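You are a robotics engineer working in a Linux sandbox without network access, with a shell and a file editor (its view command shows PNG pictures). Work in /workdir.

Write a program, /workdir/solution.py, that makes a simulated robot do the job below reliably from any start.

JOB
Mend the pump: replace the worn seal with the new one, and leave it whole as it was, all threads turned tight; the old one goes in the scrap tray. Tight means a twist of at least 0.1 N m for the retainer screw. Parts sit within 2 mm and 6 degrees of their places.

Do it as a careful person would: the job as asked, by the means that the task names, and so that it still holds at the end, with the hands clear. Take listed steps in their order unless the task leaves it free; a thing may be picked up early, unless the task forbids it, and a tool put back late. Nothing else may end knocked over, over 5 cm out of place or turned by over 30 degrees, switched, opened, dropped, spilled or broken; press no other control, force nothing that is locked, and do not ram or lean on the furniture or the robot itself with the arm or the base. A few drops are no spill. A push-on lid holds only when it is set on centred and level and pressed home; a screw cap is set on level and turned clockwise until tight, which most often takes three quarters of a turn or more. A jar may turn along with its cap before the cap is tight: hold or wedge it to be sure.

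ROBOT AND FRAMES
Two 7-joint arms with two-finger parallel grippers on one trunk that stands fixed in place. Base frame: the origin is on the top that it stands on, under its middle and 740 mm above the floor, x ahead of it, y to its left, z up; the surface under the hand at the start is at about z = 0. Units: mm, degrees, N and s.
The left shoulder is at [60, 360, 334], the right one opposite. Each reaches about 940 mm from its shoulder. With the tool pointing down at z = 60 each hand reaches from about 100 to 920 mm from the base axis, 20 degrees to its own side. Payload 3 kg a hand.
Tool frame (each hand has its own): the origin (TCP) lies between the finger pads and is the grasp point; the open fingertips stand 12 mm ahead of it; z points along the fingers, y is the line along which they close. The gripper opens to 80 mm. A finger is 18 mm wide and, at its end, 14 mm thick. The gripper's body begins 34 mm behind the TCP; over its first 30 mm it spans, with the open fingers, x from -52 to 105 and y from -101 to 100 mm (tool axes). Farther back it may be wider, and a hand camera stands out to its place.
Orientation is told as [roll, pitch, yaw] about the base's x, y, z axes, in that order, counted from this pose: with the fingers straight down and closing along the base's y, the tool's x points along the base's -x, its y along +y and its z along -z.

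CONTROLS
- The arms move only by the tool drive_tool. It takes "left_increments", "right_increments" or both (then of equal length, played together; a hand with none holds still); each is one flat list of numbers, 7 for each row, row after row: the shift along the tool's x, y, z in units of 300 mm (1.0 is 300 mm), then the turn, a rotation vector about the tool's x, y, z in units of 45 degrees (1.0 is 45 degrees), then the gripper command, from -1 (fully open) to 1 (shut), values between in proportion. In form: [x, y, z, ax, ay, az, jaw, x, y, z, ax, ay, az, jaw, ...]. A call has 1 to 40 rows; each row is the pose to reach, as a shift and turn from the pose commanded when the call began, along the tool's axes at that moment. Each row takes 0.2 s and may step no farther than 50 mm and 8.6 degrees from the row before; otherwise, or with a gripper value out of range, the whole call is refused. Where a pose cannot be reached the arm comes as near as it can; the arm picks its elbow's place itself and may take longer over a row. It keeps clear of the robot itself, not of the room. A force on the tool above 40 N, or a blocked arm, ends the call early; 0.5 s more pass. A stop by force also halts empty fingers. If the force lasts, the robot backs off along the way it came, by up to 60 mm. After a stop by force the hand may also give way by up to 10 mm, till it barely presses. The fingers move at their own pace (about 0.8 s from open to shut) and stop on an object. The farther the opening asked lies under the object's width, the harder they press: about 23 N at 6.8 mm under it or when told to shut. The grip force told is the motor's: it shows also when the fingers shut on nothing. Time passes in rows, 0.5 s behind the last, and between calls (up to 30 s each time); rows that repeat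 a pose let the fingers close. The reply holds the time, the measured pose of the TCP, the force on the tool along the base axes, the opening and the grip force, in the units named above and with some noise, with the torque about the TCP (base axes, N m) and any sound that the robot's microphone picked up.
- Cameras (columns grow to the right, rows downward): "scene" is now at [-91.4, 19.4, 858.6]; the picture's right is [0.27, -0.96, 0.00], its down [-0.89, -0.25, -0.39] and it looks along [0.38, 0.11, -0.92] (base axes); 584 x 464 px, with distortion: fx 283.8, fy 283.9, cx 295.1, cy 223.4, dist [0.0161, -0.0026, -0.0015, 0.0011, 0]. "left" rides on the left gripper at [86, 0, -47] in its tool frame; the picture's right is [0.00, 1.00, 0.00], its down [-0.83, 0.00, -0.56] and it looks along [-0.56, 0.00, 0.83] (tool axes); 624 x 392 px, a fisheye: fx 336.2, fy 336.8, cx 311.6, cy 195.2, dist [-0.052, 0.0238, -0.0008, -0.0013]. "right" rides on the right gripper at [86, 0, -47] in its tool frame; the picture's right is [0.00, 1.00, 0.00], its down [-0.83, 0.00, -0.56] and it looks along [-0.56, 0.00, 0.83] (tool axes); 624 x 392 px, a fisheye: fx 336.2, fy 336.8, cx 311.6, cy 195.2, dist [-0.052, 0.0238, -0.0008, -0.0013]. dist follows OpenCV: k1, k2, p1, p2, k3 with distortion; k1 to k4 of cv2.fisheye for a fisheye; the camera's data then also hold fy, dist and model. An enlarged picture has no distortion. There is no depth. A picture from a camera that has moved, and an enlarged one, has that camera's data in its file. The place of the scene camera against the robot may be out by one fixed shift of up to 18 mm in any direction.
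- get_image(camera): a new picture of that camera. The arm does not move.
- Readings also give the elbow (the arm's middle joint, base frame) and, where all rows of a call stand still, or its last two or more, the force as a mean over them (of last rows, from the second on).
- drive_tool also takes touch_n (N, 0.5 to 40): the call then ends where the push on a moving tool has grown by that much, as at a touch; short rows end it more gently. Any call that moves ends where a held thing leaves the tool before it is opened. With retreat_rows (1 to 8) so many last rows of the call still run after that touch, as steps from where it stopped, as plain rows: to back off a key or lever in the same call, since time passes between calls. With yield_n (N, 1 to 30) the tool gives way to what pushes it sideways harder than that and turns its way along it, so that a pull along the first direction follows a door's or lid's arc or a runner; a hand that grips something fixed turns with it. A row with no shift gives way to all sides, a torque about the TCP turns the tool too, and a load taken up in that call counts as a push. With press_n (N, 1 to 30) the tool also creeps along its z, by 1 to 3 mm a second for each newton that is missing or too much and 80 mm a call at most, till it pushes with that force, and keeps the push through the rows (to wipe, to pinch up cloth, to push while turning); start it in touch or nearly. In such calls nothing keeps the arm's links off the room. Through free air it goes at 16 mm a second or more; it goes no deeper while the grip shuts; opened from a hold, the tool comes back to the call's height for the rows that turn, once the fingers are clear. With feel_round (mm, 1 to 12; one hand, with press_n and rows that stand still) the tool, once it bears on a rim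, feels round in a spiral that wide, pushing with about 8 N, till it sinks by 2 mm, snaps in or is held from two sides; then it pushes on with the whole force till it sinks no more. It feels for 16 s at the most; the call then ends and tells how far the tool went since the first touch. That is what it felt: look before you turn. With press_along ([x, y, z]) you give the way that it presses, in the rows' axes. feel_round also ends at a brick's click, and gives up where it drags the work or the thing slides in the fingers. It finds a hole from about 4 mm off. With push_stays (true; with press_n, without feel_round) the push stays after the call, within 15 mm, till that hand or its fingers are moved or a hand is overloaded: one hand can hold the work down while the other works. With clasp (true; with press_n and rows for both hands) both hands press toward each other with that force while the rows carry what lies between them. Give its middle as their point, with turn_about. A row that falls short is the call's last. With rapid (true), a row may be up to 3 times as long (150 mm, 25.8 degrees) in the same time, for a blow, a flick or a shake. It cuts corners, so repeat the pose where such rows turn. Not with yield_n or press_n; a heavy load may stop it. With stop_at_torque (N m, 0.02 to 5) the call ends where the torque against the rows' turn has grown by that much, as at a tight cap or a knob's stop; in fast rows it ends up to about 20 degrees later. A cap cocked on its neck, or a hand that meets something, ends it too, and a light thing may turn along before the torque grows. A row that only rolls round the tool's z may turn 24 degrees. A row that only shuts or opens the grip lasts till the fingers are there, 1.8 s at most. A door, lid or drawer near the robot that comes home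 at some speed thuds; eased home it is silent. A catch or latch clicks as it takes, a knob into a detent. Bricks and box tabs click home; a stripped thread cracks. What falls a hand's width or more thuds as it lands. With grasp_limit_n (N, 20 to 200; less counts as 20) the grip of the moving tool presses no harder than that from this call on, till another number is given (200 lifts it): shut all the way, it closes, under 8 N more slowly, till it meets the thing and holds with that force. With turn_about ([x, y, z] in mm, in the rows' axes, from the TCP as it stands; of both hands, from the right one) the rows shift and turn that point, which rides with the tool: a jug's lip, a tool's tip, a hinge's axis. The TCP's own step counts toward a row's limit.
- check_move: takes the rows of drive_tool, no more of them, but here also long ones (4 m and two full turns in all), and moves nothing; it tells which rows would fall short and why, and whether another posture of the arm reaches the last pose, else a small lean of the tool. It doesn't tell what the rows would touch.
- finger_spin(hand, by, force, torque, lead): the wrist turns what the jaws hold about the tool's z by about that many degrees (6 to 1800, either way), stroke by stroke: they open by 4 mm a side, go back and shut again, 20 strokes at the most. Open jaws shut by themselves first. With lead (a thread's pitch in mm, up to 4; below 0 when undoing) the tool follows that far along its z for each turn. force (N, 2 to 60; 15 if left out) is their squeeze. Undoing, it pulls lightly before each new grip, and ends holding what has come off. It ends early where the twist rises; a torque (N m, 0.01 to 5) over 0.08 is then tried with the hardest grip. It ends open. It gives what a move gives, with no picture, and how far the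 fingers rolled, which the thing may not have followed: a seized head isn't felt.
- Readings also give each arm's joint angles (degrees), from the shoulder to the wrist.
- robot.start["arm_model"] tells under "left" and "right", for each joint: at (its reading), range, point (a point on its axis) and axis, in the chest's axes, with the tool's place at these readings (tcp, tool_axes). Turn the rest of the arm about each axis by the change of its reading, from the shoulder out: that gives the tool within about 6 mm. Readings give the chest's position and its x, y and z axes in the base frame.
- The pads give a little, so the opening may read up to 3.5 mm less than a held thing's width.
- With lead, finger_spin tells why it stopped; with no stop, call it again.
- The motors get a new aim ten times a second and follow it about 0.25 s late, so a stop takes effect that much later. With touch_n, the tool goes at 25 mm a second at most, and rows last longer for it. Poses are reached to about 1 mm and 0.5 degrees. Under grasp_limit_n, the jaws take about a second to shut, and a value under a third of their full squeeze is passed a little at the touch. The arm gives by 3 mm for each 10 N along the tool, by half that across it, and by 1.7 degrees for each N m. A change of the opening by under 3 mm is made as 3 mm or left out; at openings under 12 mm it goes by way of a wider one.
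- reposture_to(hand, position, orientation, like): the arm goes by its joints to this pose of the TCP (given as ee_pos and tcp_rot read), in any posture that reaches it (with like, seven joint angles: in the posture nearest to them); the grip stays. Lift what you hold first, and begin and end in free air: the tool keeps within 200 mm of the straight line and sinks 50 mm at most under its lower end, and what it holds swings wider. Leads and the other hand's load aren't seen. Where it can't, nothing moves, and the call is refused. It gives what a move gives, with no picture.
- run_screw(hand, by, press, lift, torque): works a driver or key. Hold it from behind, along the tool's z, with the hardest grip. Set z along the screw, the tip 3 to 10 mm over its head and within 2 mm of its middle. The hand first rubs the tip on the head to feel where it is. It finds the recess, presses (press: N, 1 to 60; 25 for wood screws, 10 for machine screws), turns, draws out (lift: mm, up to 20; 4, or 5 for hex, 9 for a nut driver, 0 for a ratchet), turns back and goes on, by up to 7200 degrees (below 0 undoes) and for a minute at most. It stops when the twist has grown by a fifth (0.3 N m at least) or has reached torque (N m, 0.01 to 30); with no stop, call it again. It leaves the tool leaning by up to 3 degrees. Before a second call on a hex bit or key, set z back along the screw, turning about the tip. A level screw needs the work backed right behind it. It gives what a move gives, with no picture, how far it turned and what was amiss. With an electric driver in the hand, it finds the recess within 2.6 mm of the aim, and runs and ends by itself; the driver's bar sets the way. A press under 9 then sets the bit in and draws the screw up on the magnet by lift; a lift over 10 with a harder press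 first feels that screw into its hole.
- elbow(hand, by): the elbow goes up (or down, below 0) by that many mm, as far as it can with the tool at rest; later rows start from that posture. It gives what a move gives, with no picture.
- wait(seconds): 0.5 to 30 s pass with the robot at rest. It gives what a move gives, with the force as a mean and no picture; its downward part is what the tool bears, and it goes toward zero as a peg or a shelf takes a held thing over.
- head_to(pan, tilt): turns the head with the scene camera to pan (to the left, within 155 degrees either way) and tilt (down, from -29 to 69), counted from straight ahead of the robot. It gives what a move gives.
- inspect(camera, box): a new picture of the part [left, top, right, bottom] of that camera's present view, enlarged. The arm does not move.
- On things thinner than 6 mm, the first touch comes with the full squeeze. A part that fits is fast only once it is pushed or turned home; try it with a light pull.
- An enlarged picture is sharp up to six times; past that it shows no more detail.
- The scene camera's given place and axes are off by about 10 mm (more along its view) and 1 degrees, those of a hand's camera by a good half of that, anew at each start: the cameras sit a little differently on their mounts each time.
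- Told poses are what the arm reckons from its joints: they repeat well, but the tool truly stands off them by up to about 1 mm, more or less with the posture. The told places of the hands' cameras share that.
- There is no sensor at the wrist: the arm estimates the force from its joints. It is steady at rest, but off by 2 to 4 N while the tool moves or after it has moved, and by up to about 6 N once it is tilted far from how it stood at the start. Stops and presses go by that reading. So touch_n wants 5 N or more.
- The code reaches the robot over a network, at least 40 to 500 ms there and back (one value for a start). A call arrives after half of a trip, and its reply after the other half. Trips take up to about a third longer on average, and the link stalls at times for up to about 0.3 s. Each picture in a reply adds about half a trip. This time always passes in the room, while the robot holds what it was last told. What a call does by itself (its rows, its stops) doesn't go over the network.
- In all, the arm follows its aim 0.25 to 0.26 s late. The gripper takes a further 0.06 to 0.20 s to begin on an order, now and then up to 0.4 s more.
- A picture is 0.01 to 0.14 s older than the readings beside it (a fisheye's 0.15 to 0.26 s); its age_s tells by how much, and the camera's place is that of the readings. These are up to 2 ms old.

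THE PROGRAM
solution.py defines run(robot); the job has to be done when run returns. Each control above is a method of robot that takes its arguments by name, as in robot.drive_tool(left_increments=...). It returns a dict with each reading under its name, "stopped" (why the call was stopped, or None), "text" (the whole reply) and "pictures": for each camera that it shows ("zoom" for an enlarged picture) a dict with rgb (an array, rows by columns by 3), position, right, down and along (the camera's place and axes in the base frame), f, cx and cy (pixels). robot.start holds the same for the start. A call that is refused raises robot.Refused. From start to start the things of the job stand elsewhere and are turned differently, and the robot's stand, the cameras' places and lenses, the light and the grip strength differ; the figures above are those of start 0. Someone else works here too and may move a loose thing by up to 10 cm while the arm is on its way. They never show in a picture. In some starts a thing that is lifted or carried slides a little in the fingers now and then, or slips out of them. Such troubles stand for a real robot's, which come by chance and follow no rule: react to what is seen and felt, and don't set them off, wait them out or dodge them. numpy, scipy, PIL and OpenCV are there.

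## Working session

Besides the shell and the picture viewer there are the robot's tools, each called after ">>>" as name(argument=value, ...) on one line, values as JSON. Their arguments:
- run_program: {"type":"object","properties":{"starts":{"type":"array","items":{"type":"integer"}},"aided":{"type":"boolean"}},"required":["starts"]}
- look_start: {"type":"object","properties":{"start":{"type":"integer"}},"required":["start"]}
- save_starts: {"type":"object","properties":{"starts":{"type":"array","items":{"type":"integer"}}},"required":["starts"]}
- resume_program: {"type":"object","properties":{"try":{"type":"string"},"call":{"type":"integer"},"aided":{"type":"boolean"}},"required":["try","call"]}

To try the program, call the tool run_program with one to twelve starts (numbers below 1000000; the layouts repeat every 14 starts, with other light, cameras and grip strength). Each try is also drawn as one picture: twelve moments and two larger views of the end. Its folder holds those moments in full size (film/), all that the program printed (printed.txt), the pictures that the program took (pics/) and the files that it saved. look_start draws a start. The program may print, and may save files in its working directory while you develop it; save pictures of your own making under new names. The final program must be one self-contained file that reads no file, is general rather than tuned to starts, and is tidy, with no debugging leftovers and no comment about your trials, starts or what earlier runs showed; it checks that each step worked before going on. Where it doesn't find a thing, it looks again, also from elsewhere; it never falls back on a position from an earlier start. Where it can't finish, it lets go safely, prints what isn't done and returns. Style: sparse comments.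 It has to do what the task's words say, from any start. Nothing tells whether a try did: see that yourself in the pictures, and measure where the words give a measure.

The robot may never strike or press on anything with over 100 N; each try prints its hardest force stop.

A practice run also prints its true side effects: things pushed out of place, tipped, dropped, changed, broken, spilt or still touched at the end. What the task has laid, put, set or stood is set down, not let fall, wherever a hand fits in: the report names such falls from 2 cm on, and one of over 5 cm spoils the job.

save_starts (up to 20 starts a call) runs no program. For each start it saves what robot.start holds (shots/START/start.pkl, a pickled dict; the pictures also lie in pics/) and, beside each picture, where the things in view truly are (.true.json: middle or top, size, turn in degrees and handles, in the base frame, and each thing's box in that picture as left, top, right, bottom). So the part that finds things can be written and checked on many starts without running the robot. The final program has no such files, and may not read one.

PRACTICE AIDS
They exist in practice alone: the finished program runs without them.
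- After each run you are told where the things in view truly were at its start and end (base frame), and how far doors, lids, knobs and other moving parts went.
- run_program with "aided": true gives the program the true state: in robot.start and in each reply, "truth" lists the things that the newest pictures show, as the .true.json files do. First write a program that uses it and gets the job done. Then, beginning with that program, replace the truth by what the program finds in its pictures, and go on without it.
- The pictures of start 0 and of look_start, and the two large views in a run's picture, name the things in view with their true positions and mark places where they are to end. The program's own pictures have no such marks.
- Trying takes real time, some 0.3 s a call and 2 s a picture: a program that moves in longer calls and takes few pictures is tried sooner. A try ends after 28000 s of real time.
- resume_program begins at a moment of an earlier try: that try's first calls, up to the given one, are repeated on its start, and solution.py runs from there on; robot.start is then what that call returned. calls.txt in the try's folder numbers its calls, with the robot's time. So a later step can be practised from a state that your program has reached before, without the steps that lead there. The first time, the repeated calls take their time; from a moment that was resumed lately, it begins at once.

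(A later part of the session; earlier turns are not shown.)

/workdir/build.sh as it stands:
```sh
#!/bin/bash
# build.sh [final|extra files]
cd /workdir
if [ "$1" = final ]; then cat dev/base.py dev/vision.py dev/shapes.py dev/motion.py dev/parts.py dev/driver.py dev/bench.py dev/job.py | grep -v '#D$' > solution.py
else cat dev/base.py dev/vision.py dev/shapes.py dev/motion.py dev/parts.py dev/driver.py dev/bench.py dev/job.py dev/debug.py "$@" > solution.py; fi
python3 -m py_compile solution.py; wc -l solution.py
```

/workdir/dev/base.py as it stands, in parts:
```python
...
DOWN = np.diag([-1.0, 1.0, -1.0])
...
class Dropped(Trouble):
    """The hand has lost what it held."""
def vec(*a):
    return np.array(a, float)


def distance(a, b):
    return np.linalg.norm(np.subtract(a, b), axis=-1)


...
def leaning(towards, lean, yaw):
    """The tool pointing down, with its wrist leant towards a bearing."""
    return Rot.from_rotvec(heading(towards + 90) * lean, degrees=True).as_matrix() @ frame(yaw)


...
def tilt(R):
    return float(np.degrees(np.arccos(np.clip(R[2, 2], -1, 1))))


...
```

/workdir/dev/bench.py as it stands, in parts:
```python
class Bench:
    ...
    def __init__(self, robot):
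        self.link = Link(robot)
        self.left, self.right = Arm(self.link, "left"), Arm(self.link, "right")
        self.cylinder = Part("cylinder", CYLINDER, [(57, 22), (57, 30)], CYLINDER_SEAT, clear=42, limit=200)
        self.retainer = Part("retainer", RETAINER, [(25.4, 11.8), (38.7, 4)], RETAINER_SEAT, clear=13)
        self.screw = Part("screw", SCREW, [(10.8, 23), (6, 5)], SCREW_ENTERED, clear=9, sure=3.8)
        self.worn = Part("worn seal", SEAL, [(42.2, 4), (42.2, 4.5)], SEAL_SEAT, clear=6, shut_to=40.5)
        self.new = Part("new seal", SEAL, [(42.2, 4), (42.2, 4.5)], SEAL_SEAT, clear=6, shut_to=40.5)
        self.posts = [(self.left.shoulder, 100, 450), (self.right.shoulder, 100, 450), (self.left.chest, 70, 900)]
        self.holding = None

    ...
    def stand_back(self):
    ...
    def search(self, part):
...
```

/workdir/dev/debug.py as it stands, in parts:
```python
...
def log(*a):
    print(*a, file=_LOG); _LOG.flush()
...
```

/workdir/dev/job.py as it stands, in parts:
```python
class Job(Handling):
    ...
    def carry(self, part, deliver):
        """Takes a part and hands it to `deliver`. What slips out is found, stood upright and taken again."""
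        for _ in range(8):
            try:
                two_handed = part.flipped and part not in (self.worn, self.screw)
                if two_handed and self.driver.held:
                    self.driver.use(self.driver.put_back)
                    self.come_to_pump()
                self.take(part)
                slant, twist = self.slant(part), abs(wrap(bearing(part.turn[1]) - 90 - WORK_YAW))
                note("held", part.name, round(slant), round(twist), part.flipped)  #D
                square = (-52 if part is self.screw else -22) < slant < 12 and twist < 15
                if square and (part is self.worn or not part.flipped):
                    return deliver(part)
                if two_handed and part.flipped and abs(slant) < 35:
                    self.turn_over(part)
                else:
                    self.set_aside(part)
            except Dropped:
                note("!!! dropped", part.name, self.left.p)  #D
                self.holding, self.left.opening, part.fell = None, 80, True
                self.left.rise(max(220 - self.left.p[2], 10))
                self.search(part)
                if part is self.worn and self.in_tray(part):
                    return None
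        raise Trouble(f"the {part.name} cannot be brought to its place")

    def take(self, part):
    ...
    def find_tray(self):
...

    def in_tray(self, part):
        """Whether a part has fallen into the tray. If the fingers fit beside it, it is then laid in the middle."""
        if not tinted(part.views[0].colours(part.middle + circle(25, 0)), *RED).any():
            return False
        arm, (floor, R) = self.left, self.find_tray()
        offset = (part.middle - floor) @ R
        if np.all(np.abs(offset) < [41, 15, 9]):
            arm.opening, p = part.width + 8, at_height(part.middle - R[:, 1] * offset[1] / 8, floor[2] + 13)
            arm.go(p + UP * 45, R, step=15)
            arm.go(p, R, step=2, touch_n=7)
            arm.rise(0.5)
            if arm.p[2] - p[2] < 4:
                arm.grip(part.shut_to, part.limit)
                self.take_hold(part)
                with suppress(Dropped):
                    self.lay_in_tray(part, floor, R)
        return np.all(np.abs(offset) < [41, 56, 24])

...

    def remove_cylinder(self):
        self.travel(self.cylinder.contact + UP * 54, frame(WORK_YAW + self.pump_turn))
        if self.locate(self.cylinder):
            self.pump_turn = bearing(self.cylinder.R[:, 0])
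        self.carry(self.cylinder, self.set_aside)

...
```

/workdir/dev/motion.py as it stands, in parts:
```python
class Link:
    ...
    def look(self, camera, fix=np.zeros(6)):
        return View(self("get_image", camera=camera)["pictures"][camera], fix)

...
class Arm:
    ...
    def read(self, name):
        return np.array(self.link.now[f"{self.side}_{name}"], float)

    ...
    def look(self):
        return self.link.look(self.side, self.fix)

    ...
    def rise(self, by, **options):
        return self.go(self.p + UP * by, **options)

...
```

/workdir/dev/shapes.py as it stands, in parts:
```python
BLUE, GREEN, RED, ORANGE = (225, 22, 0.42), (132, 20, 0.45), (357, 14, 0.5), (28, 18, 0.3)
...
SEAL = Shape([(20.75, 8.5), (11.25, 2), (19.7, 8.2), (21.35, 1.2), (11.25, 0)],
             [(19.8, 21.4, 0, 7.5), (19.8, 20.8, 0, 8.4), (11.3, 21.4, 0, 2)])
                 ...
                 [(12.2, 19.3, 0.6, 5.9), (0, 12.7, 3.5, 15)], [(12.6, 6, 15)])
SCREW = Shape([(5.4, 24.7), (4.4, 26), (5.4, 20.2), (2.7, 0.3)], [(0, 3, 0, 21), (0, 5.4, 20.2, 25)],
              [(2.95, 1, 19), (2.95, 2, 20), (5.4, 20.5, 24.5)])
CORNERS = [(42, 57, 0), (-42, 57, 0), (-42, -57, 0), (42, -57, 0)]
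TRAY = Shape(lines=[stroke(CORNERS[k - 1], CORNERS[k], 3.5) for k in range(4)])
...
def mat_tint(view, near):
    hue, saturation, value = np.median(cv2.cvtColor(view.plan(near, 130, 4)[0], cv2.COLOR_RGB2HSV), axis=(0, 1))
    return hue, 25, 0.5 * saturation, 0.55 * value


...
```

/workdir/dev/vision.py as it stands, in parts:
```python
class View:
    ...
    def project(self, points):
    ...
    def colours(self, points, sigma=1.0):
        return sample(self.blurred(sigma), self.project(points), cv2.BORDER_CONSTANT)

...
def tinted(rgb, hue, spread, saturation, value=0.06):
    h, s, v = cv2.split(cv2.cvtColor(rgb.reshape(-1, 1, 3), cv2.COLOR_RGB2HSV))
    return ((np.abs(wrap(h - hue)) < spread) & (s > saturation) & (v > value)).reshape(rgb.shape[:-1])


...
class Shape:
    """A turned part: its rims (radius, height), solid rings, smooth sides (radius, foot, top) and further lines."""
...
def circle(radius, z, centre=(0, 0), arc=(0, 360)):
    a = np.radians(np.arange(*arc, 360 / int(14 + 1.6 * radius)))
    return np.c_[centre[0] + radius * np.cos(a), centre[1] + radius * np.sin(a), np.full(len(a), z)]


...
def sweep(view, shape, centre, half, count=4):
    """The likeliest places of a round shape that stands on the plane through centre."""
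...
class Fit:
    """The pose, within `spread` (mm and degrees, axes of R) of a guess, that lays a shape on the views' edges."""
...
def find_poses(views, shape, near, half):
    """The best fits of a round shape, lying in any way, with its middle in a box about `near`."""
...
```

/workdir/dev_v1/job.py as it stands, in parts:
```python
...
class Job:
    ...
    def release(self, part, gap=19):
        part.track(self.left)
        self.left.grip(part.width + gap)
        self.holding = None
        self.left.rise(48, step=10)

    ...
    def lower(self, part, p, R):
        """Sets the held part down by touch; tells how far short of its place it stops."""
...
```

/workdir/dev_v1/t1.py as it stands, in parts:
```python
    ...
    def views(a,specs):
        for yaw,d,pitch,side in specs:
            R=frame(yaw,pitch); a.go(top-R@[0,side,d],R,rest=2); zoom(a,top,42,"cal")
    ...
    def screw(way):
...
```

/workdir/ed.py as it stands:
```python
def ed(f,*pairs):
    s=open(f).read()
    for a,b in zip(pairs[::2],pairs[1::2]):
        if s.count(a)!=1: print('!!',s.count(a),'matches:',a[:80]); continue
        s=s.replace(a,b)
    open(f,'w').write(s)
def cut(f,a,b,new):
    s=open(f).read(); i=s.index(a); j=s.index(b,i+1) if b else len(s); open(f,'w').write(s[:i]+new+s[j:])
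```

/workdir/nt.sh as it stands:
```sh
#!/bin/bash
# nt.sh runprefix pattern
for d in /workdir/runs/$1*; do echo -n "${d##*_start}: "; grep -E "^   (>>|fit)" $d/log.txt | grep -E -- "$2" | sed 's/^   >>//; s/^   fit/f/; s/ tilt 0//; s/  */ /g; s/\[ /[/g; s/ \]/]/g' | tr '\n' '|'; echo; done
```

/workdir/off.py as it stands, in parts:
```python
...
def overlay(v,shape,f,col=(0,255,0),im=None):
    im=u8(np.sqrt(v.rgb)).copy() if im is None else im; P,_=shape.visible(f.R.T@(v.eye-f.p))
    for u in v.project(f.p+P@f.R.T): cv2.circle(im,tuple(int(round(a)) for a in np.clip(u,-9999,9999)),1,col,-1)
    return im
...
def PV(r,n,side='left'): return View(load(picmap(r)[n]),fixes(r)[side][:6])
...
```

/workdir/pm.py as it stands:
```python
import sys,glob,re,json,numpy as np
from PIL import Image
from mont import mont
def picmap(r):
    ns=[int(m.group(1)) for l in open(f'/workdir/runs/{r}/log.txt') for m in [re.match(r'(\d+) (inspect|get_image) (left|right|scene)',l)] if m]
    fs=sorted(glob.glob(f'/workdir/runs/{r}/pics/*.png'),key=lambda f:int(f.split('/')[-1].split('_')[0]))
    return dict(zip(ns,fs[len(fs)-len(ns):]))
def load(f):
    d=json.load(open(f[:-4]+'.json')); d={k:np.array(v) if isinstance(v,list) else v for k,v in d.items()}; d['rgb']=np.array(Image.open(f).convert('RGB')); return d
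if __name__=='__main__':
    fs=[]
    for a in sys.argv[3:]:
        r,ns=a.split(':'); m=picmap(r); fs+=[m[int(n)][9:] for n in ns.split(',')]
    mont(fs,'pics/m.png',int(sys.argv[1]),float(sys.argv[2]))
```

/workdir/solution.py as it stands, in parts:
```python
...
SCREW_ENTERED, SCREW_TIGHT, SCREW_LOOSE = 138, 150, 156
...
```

```bash
cd /workdir && ./nt.sh 038 '!!!|down worn|TRAY'; n=$(grep -E ">>.*found worn" runs/038_start130/log.txt | grep -oE '[0-9]+' | head -1); python3 lg.py 038_start130 $n-$((n+18)) worn,scrap
```

```text
128: f140 TRAY 6 [247.8 548.6 34.8] [-0.1 0.6 0.] yaw -0.0 score 0.68|142 !!! INJECT tray|142 !!! dropped worn seal [251.8 547. 258.7]|143 !!! search worn seal|155 !!! found worn seal [248.1 544. 9.7] 3 0.8 ([250.0, 545.0, 8.0], 0)|f161 TRAY 6 [247.7 548.4 34.8] [0.2 0.5 0.] yaw 0.0 score 0.76|
130: f127 TRAY 6 [248.2 599.2 34.9] [-0. -0.4 0.] yaw 0.1 score 0.78|129 !!! INJECT tray|129 !!! dropped worn seal [255. 597.3 158.]|130 !!! search worn seal|142 !!! found worn seal [257.9 596.2 5.7] 3 0.81 ([256.0, 596.0, 8.0], 0)|f148 TRAY 6 [247.6 599. 34.9] [-0.3 -0.5 0.] yaw 0.2 score 0.8|154 down worn seal 0.9 [-2. 2. -0.]|
135: f138 TRAY 6 [247.6 598.9 35.4] [0.1 -0.1 0.] yaw -0.2 score 0.76|140 !!! INJECT tray|140 !!! dropped worn seal [250.4 604.3 186.2]|141 !!! search worn seal|153 !!! found worn seal [248.4 604.4 11.8] 3 0.99 ([251.0, 604.0, 8.0], 0)|f159 TRAY 6 [247.3 599.2 35.4] [0.1 0.3 0.] yaw -0.2 score 0.78|165 down worn seal -0.3 [-2. 2. -0.]|
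138: 91 !!! dropped driver [423.8 -139.5 405.5]|120 !!! green [0 0 -20] [0 0 20] [0 0 0]|122 !!! dropped driver [420. -560.1 420.4]|142 !!! green [0 -32 0] [0 16 0] [16 0 0]|153 !!! hand-over [390.4 -10.8 559.6] [389.8 -13.4 558.4] ([389.0, -13.0, 490.0], 0)|f208 TRAY 6 [199.1 550.1 34.1] [-0.7 2. 0.] yaw -0.4 score 0.62|210 !!! INJECT tray|210 !!! dropped worn seal [207.5 556.6 152.7]|211 !!! search worn seal|223 !!! found worn seal [203.5 547.5 5.2] 5 0.74 ([204.0, 550.0, 8.0], 0)|f231 TRAY 6 [198.9 550.3 34.1] [-1. 2. 0.] yaw -0.4 score 0.7|
142 get
 >>142 !!! found worn seal [257.9 596.2 5.7] 3 0.81 ([256,596,8],0)
143 l 237.2 [322.6,576.4,320.2] [0,24.9,-59.8] F [-0.7,-1.1,1.4] g 79.9 0.0
144 l 240.0 [278.4,619.9,319.7] [-7.6,6.3,-0.4] F [-1,-1.4,1.8] g 79.9 0.0
145 l 241.0 [265.8,604.7,320] [-7.6,6.3,-0.5] F [-0.4,1.1,1.3] g 79.9 0.0
146 get
147 l 243.1 [247,598.4,124.8] [-2.2,1.8,-0.2] F [1.2,-0.3,1.4] g 79.9 0.0
148 get
 fit148 TRAY 6 [247.6 599. 34.9] [-0.3 -0.5 0. ] yaw 0.2 score 0.8
149 l 245.2 [258,596.4,62.3] [-2.3,1.8,-0.2] F [1.3,0.3,1.2] g 50.0 0.0
150 l 250.5 [258,596.9,18.5] [-2.3,1.8,0.3] F [2.3,0.9,1.9] g 50.0 0.0 {touch_n: 7}
151 l 251.4 [257.9,596.8,18.5] [-2.3,1.8,0.3] F [2.3,0.8,1.9] g 50.0 0.0
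152 l 252.4 [258,596.8,18.6] [-2.3,1.8,0.3] F [2.3,0.8,2.2] g 42.1 5.6 {grasp_limit_n: 25}
153 l 253.1 [254.7,598.3,30.1] [-1.8,1.9,-0.1] F [1.1,-0.2,-0.9] g 42.1 5.5
 T: worn seal ([253,597,19],149,1)
154 l 255.7 [254.9,599.2,18.8] [-2.3,1.8,-0.2] F [1.1,0.9,1.5] g 42.1 5.5 {touch_n: 5} STOP10 touch
 T: worn seal ([253,598,9],149,0); scrap tray ([250,600,4],180,None)
 >>154 down worn seal 0.9 [-2. 2. -0.]
155 l 256.4 [254.8,599.2,19.9] [-2.3,1.8,-0.2] F [0.8,0.3,0.6] g 42.1 5.4
156 l 257.4 [254.7,599.5,20] [-2.1,1.5,-0.1] F [0.7,0.2,0] g 48.3 0.0 {grasp_limit_n: 200}
 T: worn seal ([253,599,8],149,0)
157 l 259.1 [255,599.3,67.6] [-2.1,1.5,-0.1] F [0.6,-0.1,-1.1] g 48.3 0.1
158 l 261.4 [275.1,624.1,320.2] [-2.1,1.5,-0.1] F [-0.4,-1.8,-1.3] g 48.3 0.1
159 l 267.3 [392,32.7,274.5] [0,0,-164.6] F [1.3,2.5,0.2] g 48.3 0.0
160 l 269.8 [320.5,-80.4,230.5] [0.2,0.1,132.5] F [1.3,2.2,0.3] g 48.3 0.1
```

```bash
cd /workdir && python3 lg.py 038_start128 161-167 worn,scrap;  python3 lg.py 038_start138 231-236 worn,scrap; grep -E ">>.*cal" runs/036_start130/log.txt | sed -n '5p;10p'; sed -n 125,132p runs/036_start130/calls.txt | cut -c1-100
```

```text
161 get
 fit161 TRAY 6 [247.7 548.4 34.8] [0.2 0.5 0. ] yaw 0.0 score 0.76
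162 l 321.2 [248.5,544.4,62.7] [-8.4,8.9,-0.4] F [0.7,-0.1,2.1] g 50.0 0.1
163 l 326.5 [247.7,545.3,22.9] [-8.8,8.8,-1] F [0.7,0.2,1.6] g 50.0 0.1 {touch_n: 7} STOP22 touch
164 l 327.8 [247.7,545.3,23] [-8.8,8.8,-1] F [0.2,-0.1,1.4] g 50.0 0.1
 T: scrap tray ([250,550,4],180,None)
165 l 330.9 [301.8,597.8,320.4] [-8.9,8.8,-1] F [-0.4,-1,0.7] g 50.0 0.1
166 l 336.9 [402.3,4.4,276.8] [-0.5,-0.1,-165.1] F [0.4,1.3,1] g 50.0 0.0
167 l 339.8 [319.1,-131.1,230.3] [0.1,0.2,132.1] F [1.7,0.3,-0.3] g 50.0 0.0
231 get
 fit231 TRAY 6 [198.9 550.3 34.1] [-1. 2. 0.] yaw -0.4 score 0.7
232 l 413.1 [203.5,548.1,61.8] [-16.3,12.5,-1.6] F [-2.4,1.1,1.1] g 49.8 0.0
233 l 417.0 [204.4,548.5,32.6] [-16.2,12.1,-1.9] F [-0.2,0.4,2] g 49.8 0.2 {touch_n: 7} STOP17 touch
 T: scrap tray ([200,550,4],180,None)
234 l 418.0 [204.4,548.5,32.6] [-16.2,12.1,-1.9] F [-0.3,0.3,2] g 49.8 0.0
 T: scrap tray ([200,550,4],-180,None)
235 l 421.0 [266.9,629.4,319.9] [-16.3,12.1,-2] F [-1.9,-0.6,0.7] g 49.8 0.0
236 l 426.8 [373.7,-1.8,275.9] [-0.2,0.2,-163.8] F [-1.2,-0.5,1.6] g 49.8 0.1
125 211.3 s drive_tool
126 213.2 s reposture_to
127 214.2 s drive_tool
128 214.2 s get_image
129 215.7 s drive_tool
130 217.0 s drive_tool
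131 219.6 s drive_tool
132 221.1 s drive_tool
```

```bash
cd /workdir && grep -E "cal (left|right)" runs/036_start130/log.txt; cat > dev/e11.py <<'E'


def run(robot):
    robot.start.setdefault("pictures",{})
    for c in ("left","right"): robot.start["pictures"][c]=robot.get_image(camera=c)["pictures"][c]
    if "arm_model" not in robot.start: print("no model", robot.start.keys())
    job=Job(robot)
    for arm,x in ((job.right,CALR),(job.left,CALL)):
        arm.fix=np.array(x[:6]); arm.table=x[8]-158.4
    job.pump=vec(191,-40,0); job.pump_turn=0; job.overviews=[]
    job.tint=mat_tint(job.right.look(),vec(500,-270,0))
    part=job.worn; part.p=vec(250,600,0)
    job.left.opening=80; job.right.opening=0; job.left.rise(50); job.search(part); print(job.in_tray(part))
    job.stand_back()
E
python3 - <<'E'
import re
t=open('/workdir/runs/036_start130/log.txt').read()
open('/workdir/dev/e11.py','a').write("CALR="+re.findall(r"cal right (\[.*?\])",t)[-1]+"\nCALL="+re.findall(r"cal left (\[.*?\])",t)[-1]+"\n")
E
./build.sh dev/e11.py
```

```text
   >>12 cal right [1.32, -2.036, 8.385, 0.523, -0.202, -0.06, 191.236, -39.523, 159.524] 0.08
   >>26 cal left [-5.393, -0.056, 3.614, 0.234, 0.285, -0.698, 191.237, -39.815, 159.827] 0.26
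1696 solution.py
```

>>> resume_program(try="036_start130", call=129, aided=true)

```text
start 130: the program ran to its end; ended at 264 s after 34 calls; force stops 0; side effects: rs block power is still touched; rs worn was dropped, not set down; picture: runs/039_start130/film.png
truly, at the start (base frame, mm): new seal middle [250.0, -260.0, 20.0], turned -90.0 degrees; finned cylinder middle [190.0, -40.0, 134.0], turned -90.0 degrees; cup seal leaflet middle [514.0, 377.0, 133.0], turned -100.0 degrees; electric cross screwdriver middle [211.0, 390.0, 159.0], turned -90.0 degrees
truly, at the end (base frame, mm): new seal middle [250.0, -260.0, 20.0], turned -90.0 degrees; seal retainer middle [340.0, -59.0, 8.0], turned -90.0 degrees; finned cylinder middle [430.0, -170.0, 24.0], turned -90.0 degrees; retainer screw middle [340.0, -59.0, 13.0], turned 7.0 degrees; worn seal middle [257.0, 601.0, 8.0], turned 147.0 degrees; scrap tray top [250.0, 600.0, 4.0], turned 180.0 degrees; electric cross screwdriver middle [487.0, -402.0, 360.0], turned 125.0 degrees; way bar (green end pushed in: it drives in; red: o middle [479.0, -407.0, 310.0], slid to -5.0 (shut -5.0, open 5.0); electric cross screwdriver shaft middle [479.0, -407.0, 257.0], turned to 6216.0 degrees (shut 0.0, open 360.0); cup seal leaflet middle [514.0, 377.0, 133.0], turned -100.0 degrees
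truly, parts that move: way bar (green end pushed in: it drives in; red: o slides from -5 (shut) to 5 (open) mm: -5 at the start, -5 to -5 on the way, -5 at the end; electric cross screwdriver shaft turns from 0 (shut) to 360 (open) degrees: 6216 at the start, 6216 to 6216 on the way, 6216 at the end
True
```

```bash
cd /workdir && python3 lg.py 039_start130 14-34 worn,scrap
```

```text
14 get
 >>14 !!! found worn seal [255.5 597.1 6.2] 3 0.8 ([255,598,8],0)
15 l 233.6 [320.9,578.1,320.6] [-0.1,25.2,-59.1] F [1.9,0.5,1.1] g 79.9 0.1
16 l 236.4 [278.1,619.9,319.3] [-7.6,6.3,-0.4] F [-0.1,-0.5,1] g 79.9 0.1
17 l 237.3 [266.1,605.2,319.9] [-7.5,6.3,-0.5] F [1.3,2.3,0.9] g 79.9 0.0
18 get
19 l 239.4 [248.1,598.2,126.2] [-2.5,1.8,-0.1] F [-0.3,-0.5,1.8] g 79.9 0.0
20 get
 fit20 TRAY 6 [248.4 600.6 35.4] [-0.6 1.8 0. ] yaw -0.6 score 0.72
21 l 241.5 [256.4,597.8,63] [-1.7,1.8,0] F [-0.3,2,2] g 50.0 0.0
22 l 246.9 [254.5,597.5,18.6] [-2.2,1.6,0] F [-0.4,-2.1,1.5] g 50.0 0.1 {touch_n: 7}
23 l 247.8 [254.5,597.4,18.6] [-2.2,1.6,0] F [-0.3,-2.1,1.4] g 50.0 0.1
24 l 248.8 [254.5,597.4,18.6] [-2.2,1.6,0] F [-0.3,-2,1.4] g 42.1 4.0 {grasp_limit_n: 25}
 T: worn seal ([255,596,8],147,0)
25 l 249.5 [255.9,600,30.5] [-2.2,1.6,0] F [1.6,-0.5,-1.3] g 42.1 4.4
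 T: worn seal ([257,599,20],147,0)
26 l 252.2 [255.9,601.7,18.8] [-2.2,1.6,0] F [0.7,2,1.4] g 42.1 4.9 {touch_n: 5} STOP10 touch
 T: worn seal ([257,601,8],147,0)
 >>26 down worn seal 0.4 [-2. 2. -0.]
27 l 252.9 [255.8,601.5,19.4] [-2.2,1.6,0] F [1.6,1.8,0.6] g 42.1 5.2
 T: worn seal ([257,601,9],147,0)
28 l 253.8 [255.8,601.5,19.4] [-2.2,1.6,0] F [1.5,1.7,0.7] g 48.1 0.0 {grasp_limit_n: 200}
 T: worn seal ([257,601,8],147,0)
29 l 255.6 [255.3,600.9,67.5] [-2.2,1.6,0] F [1.9,-0.4,-0.5] g 48.1 0.0
30 l 257.7 [256.8,600.1,299.6] [-2.2,1.7,0] F [1.1,-0.1,0.3] g 48.1 0.0
31 l 261.5 [441.7,180.9,462.1] [0.3,0.4,-25.2] F [0.9,0.7,-1.4] g 48.1 0.0
32 repos l 263.6 [441.7,181.1,462] [0.1,0.2,-25] F [-0.4,1.4,1.5] g 48.1 0.1
```

```bash
cd /workdir && python3 - <<'E'
from ed import *
cut('dev/job.py','    def in_tray(self','    def remove_cylinder','''    def in_tray(self, part):
        if not tinted(part.views[0].colours(part.middle + circle(25, 0)), *RED).any():
            return False
        floor, R = self.find_tray()
        return np.all(np.abs((part.middle - floor) @ R) < [41, 56, 24])

    def scrap(self, part):
        arm = self.left
        floor, R = self.find_tray()
        self.lower(part, arm, floor + [7, 0, 13], R)
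        arm.rise(1, rest=0)
        self.release(part, arm, part.width + 6)
        arm.rise(40)
        if not any(distance(p, floor) < 45 for p in sweep(arm.look(), SEAL, floor, 80, 2)):
            raise Dropped("the worn seal is not in the tray")

''')
ed('dev/job.py','''                if part is self.worn and self.in_tray(part):
                    return None
''','''                if part is self.worn and self.in_tray(part):
                    print("The worn seal fell into the tray and was not set down.")
                    return None
''')
E
cat off.py; python3 pm.py 2 0.9 035_start2:360,363 034_start2:355,358
```

```text
import pickle
exec(open('/workdir/dev/base.py').read()); exec(open('/workdir/dev/motion.py').read())
class Rb: start=pickle.load(open('/workdir/shots/0/start.pkl','rb'))
link=Link(Rb); L,Rt=Arm(link,'left'),Arm(link,'right')
np.set_printoptions(suppress=True,precision=1,linewidth=150)
exec(open('/workdir/dev/vision.py').read())
from mont import mont
def shots(r): return pickle.load(open(f'/workdir/runs/{r}/shots.pkl','rb'))
def u8(x): return (np.clip(x,0,1)*255).astype(np.uint8)
def TT(s,name):
    t=s['truth'][name]; return vec(*(t.get('centre') or t['top']))
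R12=[f'012_start{k}' for k in (0,1,2,7,11,12)]
FIX=pickle.load(open('/workdir/dev/fix.pkl','rb'))
def VW(r,s): return View(s['pic'],FIX[r,s['side']][:6])
exec(open('/workdir/dev/shapes.py').read())
def overlay(v,shape,f,col=(0,255,0),im=None):
    im=u8(np.sqrt(v.rgb)).copy() if im is None else im; P,_=shape.visible(f.R.T@(v.eye-f.p))
    for u in v.project(f.p+P@f.R.T): cv2.circle(im,tuple(int(round(a)) for a in np.clip(u,-9999,9999)),1,col,-1)
    return im
from scipy.ndimage import maximum_filter
def accum(items,rs,zs,arcs=((-176,176),(-95,95),(85,275)),top=10):
    for arc in arcs:
        A=0
        for v,p,R in items:
            fld=cv2.GaussianBlur(edge_field(v.blurred(1.2)),(0,0),1.2)*3
            a=np.radians(bearing(R.T@(v.eye-p))+np.linspace(*arc,48))
            d=np.c_[np.cos(a),np.sin(a),0*a]@R.T; t=np.c_[-np.sin(a),np.cos(a),0*a]@R.T
            P=p+rs[None,:,None,None]*d+zs[:,None,None,None]*R[:,2]
            uv=v.project(P); w=v.project(P+t*.1)-uv; db=2*np.arctan2(w[...,0],-w[...,1])
            m=sample(fld,uv); A=A+(m[...,0]*np.cos(db)+m[...,1]*np.sin(db)).mean(-1)/len(items)
        pk=sorted(np.argwhere(A==maximum_filter(A,5)),key=lambda p:-A[tuple(p)])[:top]
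        print(arc,len(items),' '.join(f'({rs[j]:.2f},{zs[i]:.1f}){A[i,j]:.2f}' for i,j in pk))
from pm import picmap,load
import re,glob
def fixes(r): return {m.group(1):np.array(eval(m.group(2))) for m in re.finditer(r'cal (\w+) (\[.*?\])',open(f'/workdir/runs/{r}/log.txt').read())}
def PV(r,n,side='left'): return View(load(picmap(r)[n]),fixes(r)[side][:6])
def SV(s): return View(s['pic'],s['fix'])
def pairs():
    P={}
    for k in (0,1,3,4,5,6):
        S=[s for s in shots(f'021_start{k}') if s['tag']=='pair']
        for a,b in zip(S[::2],S[1::2]): P[k,a['name']]=([SV(a),SV(b)],a['truth'][a['name']])
    return P
```

View /workdir/pics/m.png

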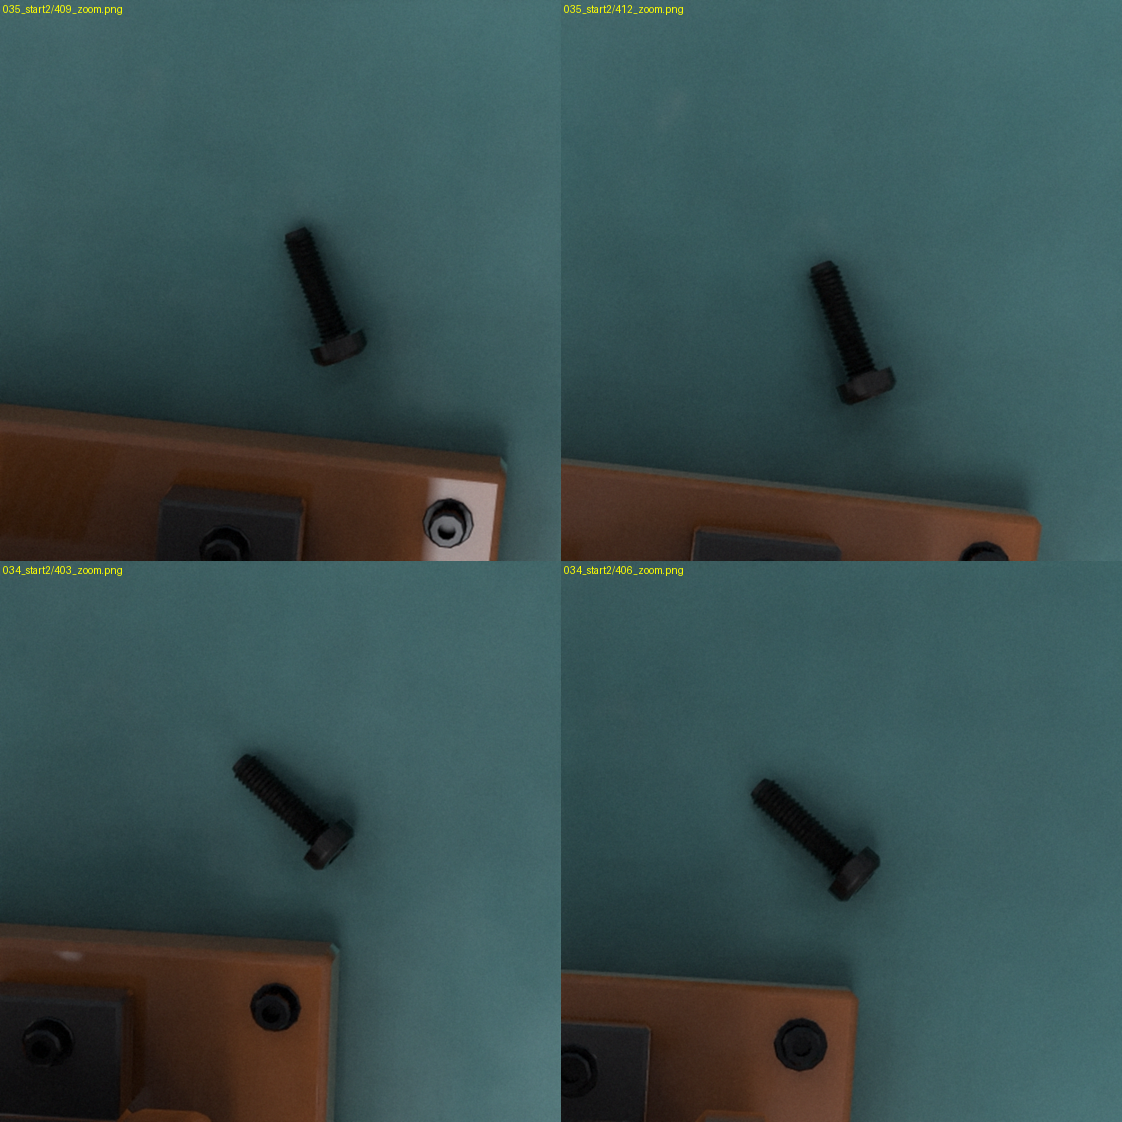

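```bash
cd /workdir && grep -hE "found screw" runs/03[2-5]*/log.txt /dev/null | cut -c1-140; grep -lE "found screw" runs/0*/log.txt; python3 - <<'E'
exec(open('off.py').read())
import time
ims=[]
for r,ns in (('035_start2',(360,363)),('034_start2',(355,358))):
    V=[PV(r,n) for n in ns]
    t=open(f'runs/{r}/log.txt').read()
    m=re.search(r'found screw.*?\(\[(.*?)\]',t); tr=vec(*eval(m.group(1))); print(tr)
    t0=time.time()
    fits=[]
    for b in range(0,360,20):
        R=leaning(b,83,0)@DOWN
        fits.append(Fit(V,SCREW,tr-R[:,2]*13,[5,5,5,10,10],R,13))
    f=max(fits,key=lambda f:f.score); print(f.score,f.clarity,f.count,tilt(f.R),f.p+f.R[:,2]*13,time.time()-t0,[round(g.score,2) for g in fits])
    for v in V:
        u=v.project(tr).astype(int); im=overlay(v,SCREW,f); im[distance(v.field,0)>0.3]=(255,0,0)
        ims.append(cv2.resize(im[u[1]-100:u[1]+100,u[0]-100:u[0]+100],None,fx=2.2,fy=2.2))
cv2.imwrite('pics/m.png',np.vstack([np.hstack(ims[:2]),np.hstack(ims[2:])])[...,::-1])
E
```

```text
   >>470 !!! found screw [389.4 532.   29.7] 158 0.72 ([279.0, -130.0, 4.0], 82)
   >>537 !!! found screw [412.7 425.9  28.7] 143 0.63 ([260.0, -72.0, 13.0], 180)
   >>364 !!! found screw [ 282.  -101.5    8.3] 105 0.41 ([281.0, -101.0, 4.0], 82)
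   >>464 !!! found screw [259.4 -73.5  13.1] 160 0.72 ([260.0, -72.0, 14.0], 161)
   >>557 !!! found screw [453.3 -40.5   6.2] 97 0.37 ([453.0, -39.0, 4.0], 82)
   >>613 !!! found screw [441.6 -44.4   4. ] 85 0.44 ([442.0, -43.0, 4.0], 82)
runs/034_start2/log.txt
runs/034_start3/log.txt
runs/035_start2/log.txt
runs/035_start3/log.txt
[ 281. -101.    4.]
0.4105966242937783 3.847663047791757 218 83.72058287372569 [ 279.3 -100.3   -0.7] 2.278294324874878 [0.17, 0.27, 0.26, 0.16, 0.1, 0.1, 0.08, 0.04, 0.05, 0.12, 0.41, 0.35, 0.16, 0.08, 0.07, 0.1, 0.11, 0.13]
[ 279. -130.    4.]
0.45925058808322927 4.597340502593963 221 85.76875163630072 [ 279.1 -129.3    3.7] 2.2953073978424072 [0.11, 0.2, 0.33, 0.29, 0.16, 0.12, 0.08, 0.07, 0.05, 0.09, 0.13, 0.45, 0.46, 0.18, 0.1, 0.09, 0.12, 0.12]
```

View /workdir/pics/m.png

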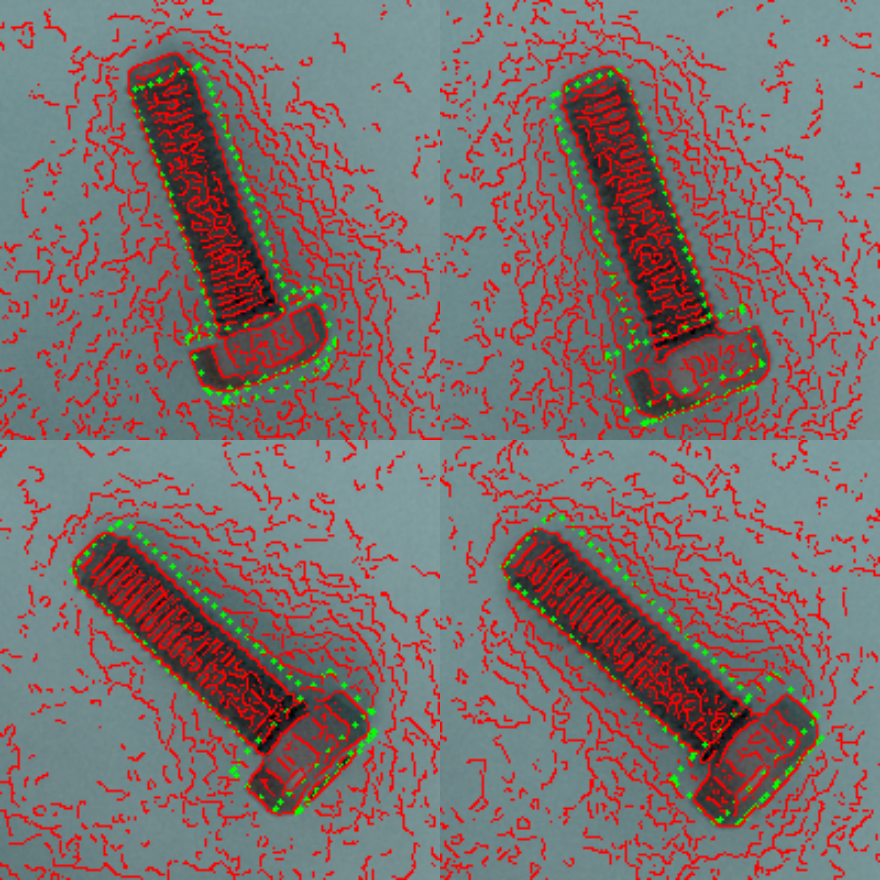

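```bash
cd /workdir && python3 - <<'E'
exec(open('off.py').read())
def mk(rs,zh,rh=5.4): return Shape([(rh, 24.7), (4.4, 26), (rh, zh), (2, 0)], [(0, rs, 0, 23), (0, rh, zh, 25)],
              [(rs, 1, 20.5), (rs, 2, 21.5), (rh, zh+.3, 24.5)])
D=[]
for r,ns,tr,b in (('035_start2',(360,363),vec(281,-101,4),205),('034_start2',(355,358),vec(279,-130,4),230)):
    D.append(([PV(r,n) for n in ns],tr,leaning(b,83,0)@DOWN))
for rs in (2.2,2.35,2.5):
  for zh in (21.5,22):
    S=mk(rs,zh); fs=[Fit(V,S,tr-R[:,2]*13,[3,3,3,10,10],R,13) for V,tr,R in D]
    print(rs,zh,[(round(f.score,2),round(tilt(f.R)),(f.p+f.R[:,2]*13).round(1)) for f in fs])
S=mk(2.35,22)
for V,tr,R in D:
    fs=find_poses(V,S,tr+[6,-5,9],[26,26,20])
    print([(round(f.score,2),round(f.clarity,1),round(tilt(f.R)),(f.p+f.R[:,2]*13).round(1)) for f in fs[:4]])
E
grep -E "g (4|5|6|10|11)\.[0-9] [0-9]{2}" runs/035_start3/log.txt | head -5 | cut -c1-150
```

```text
2.2 21.5 [(0.42, 84, array([ 279.8, -100.4,    2.2])), (0.56, 86, array([ 278.6, -129.1,    3.8]))]
2.2 22 [(0.42, 85, array([ 279.8, -100.4,    2. ])), (0.53, 83, array([ 278.7, -129. ,    3.9]))]
2.35 21.5 [(0.52, 84, array([ 279.8, -100.4,    2.6])), (0.69, 86, array([ 278.6, -129.1,    3.5]))]
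2.35 22 [(0.51, 85, array([ 279.8, -100.4,    2.4])), (0.67, 83, array([ 278.7, -129. ,    3.7]))]
2.5 21.5 [(0.55, 85, array([ 279.8, -100.4,    2.1])), (0.73, 86, array([ 278.6, -129.1,    3.4]))]
2.5 22 [(0.54, 85, array([ 279.8, -100.4,    2.2])), (0.72, 83, array([ 278.7, -129. ,    3.6]))]
[(0.54, np.float64(6.0), 84, array([ 279.9, -100.4,    2.5])), (0.44, np.float64(4.2), 152, array([284.8, -99.9,   9.8])), (0.43, np.float64(4.0), 155, array([283.7, -97.7,   8.5])), (0.41, np.float64(3.8), 124, array([280.2, -99.9,   5.7]))]
[(0.69, np.float64(7.9), 83, array([ 278.7, -129. ,    3.7])), (0.63, np.float64(7.2), 85, array([ 278.8, -128.9,    3.6])), (0.47, np.float64(4.6), 142, array([ 281.1, -129.6,   10.9])), (0.46, np.float64(4.7), 95, array([ 278.5, -129.2,    3.7]))]
```

```bash
cd /workdir && python3 - <<'E'
from ed import *
cut('dev/shapes.py','SCREW = Shape','CORNERS =','''SCREW = Shape([(5.4, 24.7), (4.4, 26), (5.4, 21.8), (2, 0)], [(0, 2.5, 0, 23), (0, 5.4, 21.8, 25)],
              [(2.5, 1, 20.5), (2.5, 2, 21.5), (5.4, 22, 24.5)])
''')
ed('dev/bench.py','[(10.8, 23), (6, 5)], SCREW_ENTERED, clear=9, sure=3.8','[(10.8, 23), (5, 5)], SCREW_ENTERED, clear=9, sure=5')
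E
./build.sh final; grep -n "note(\|log(\|true(" solution.py
```

```text
1582 solution.py
```

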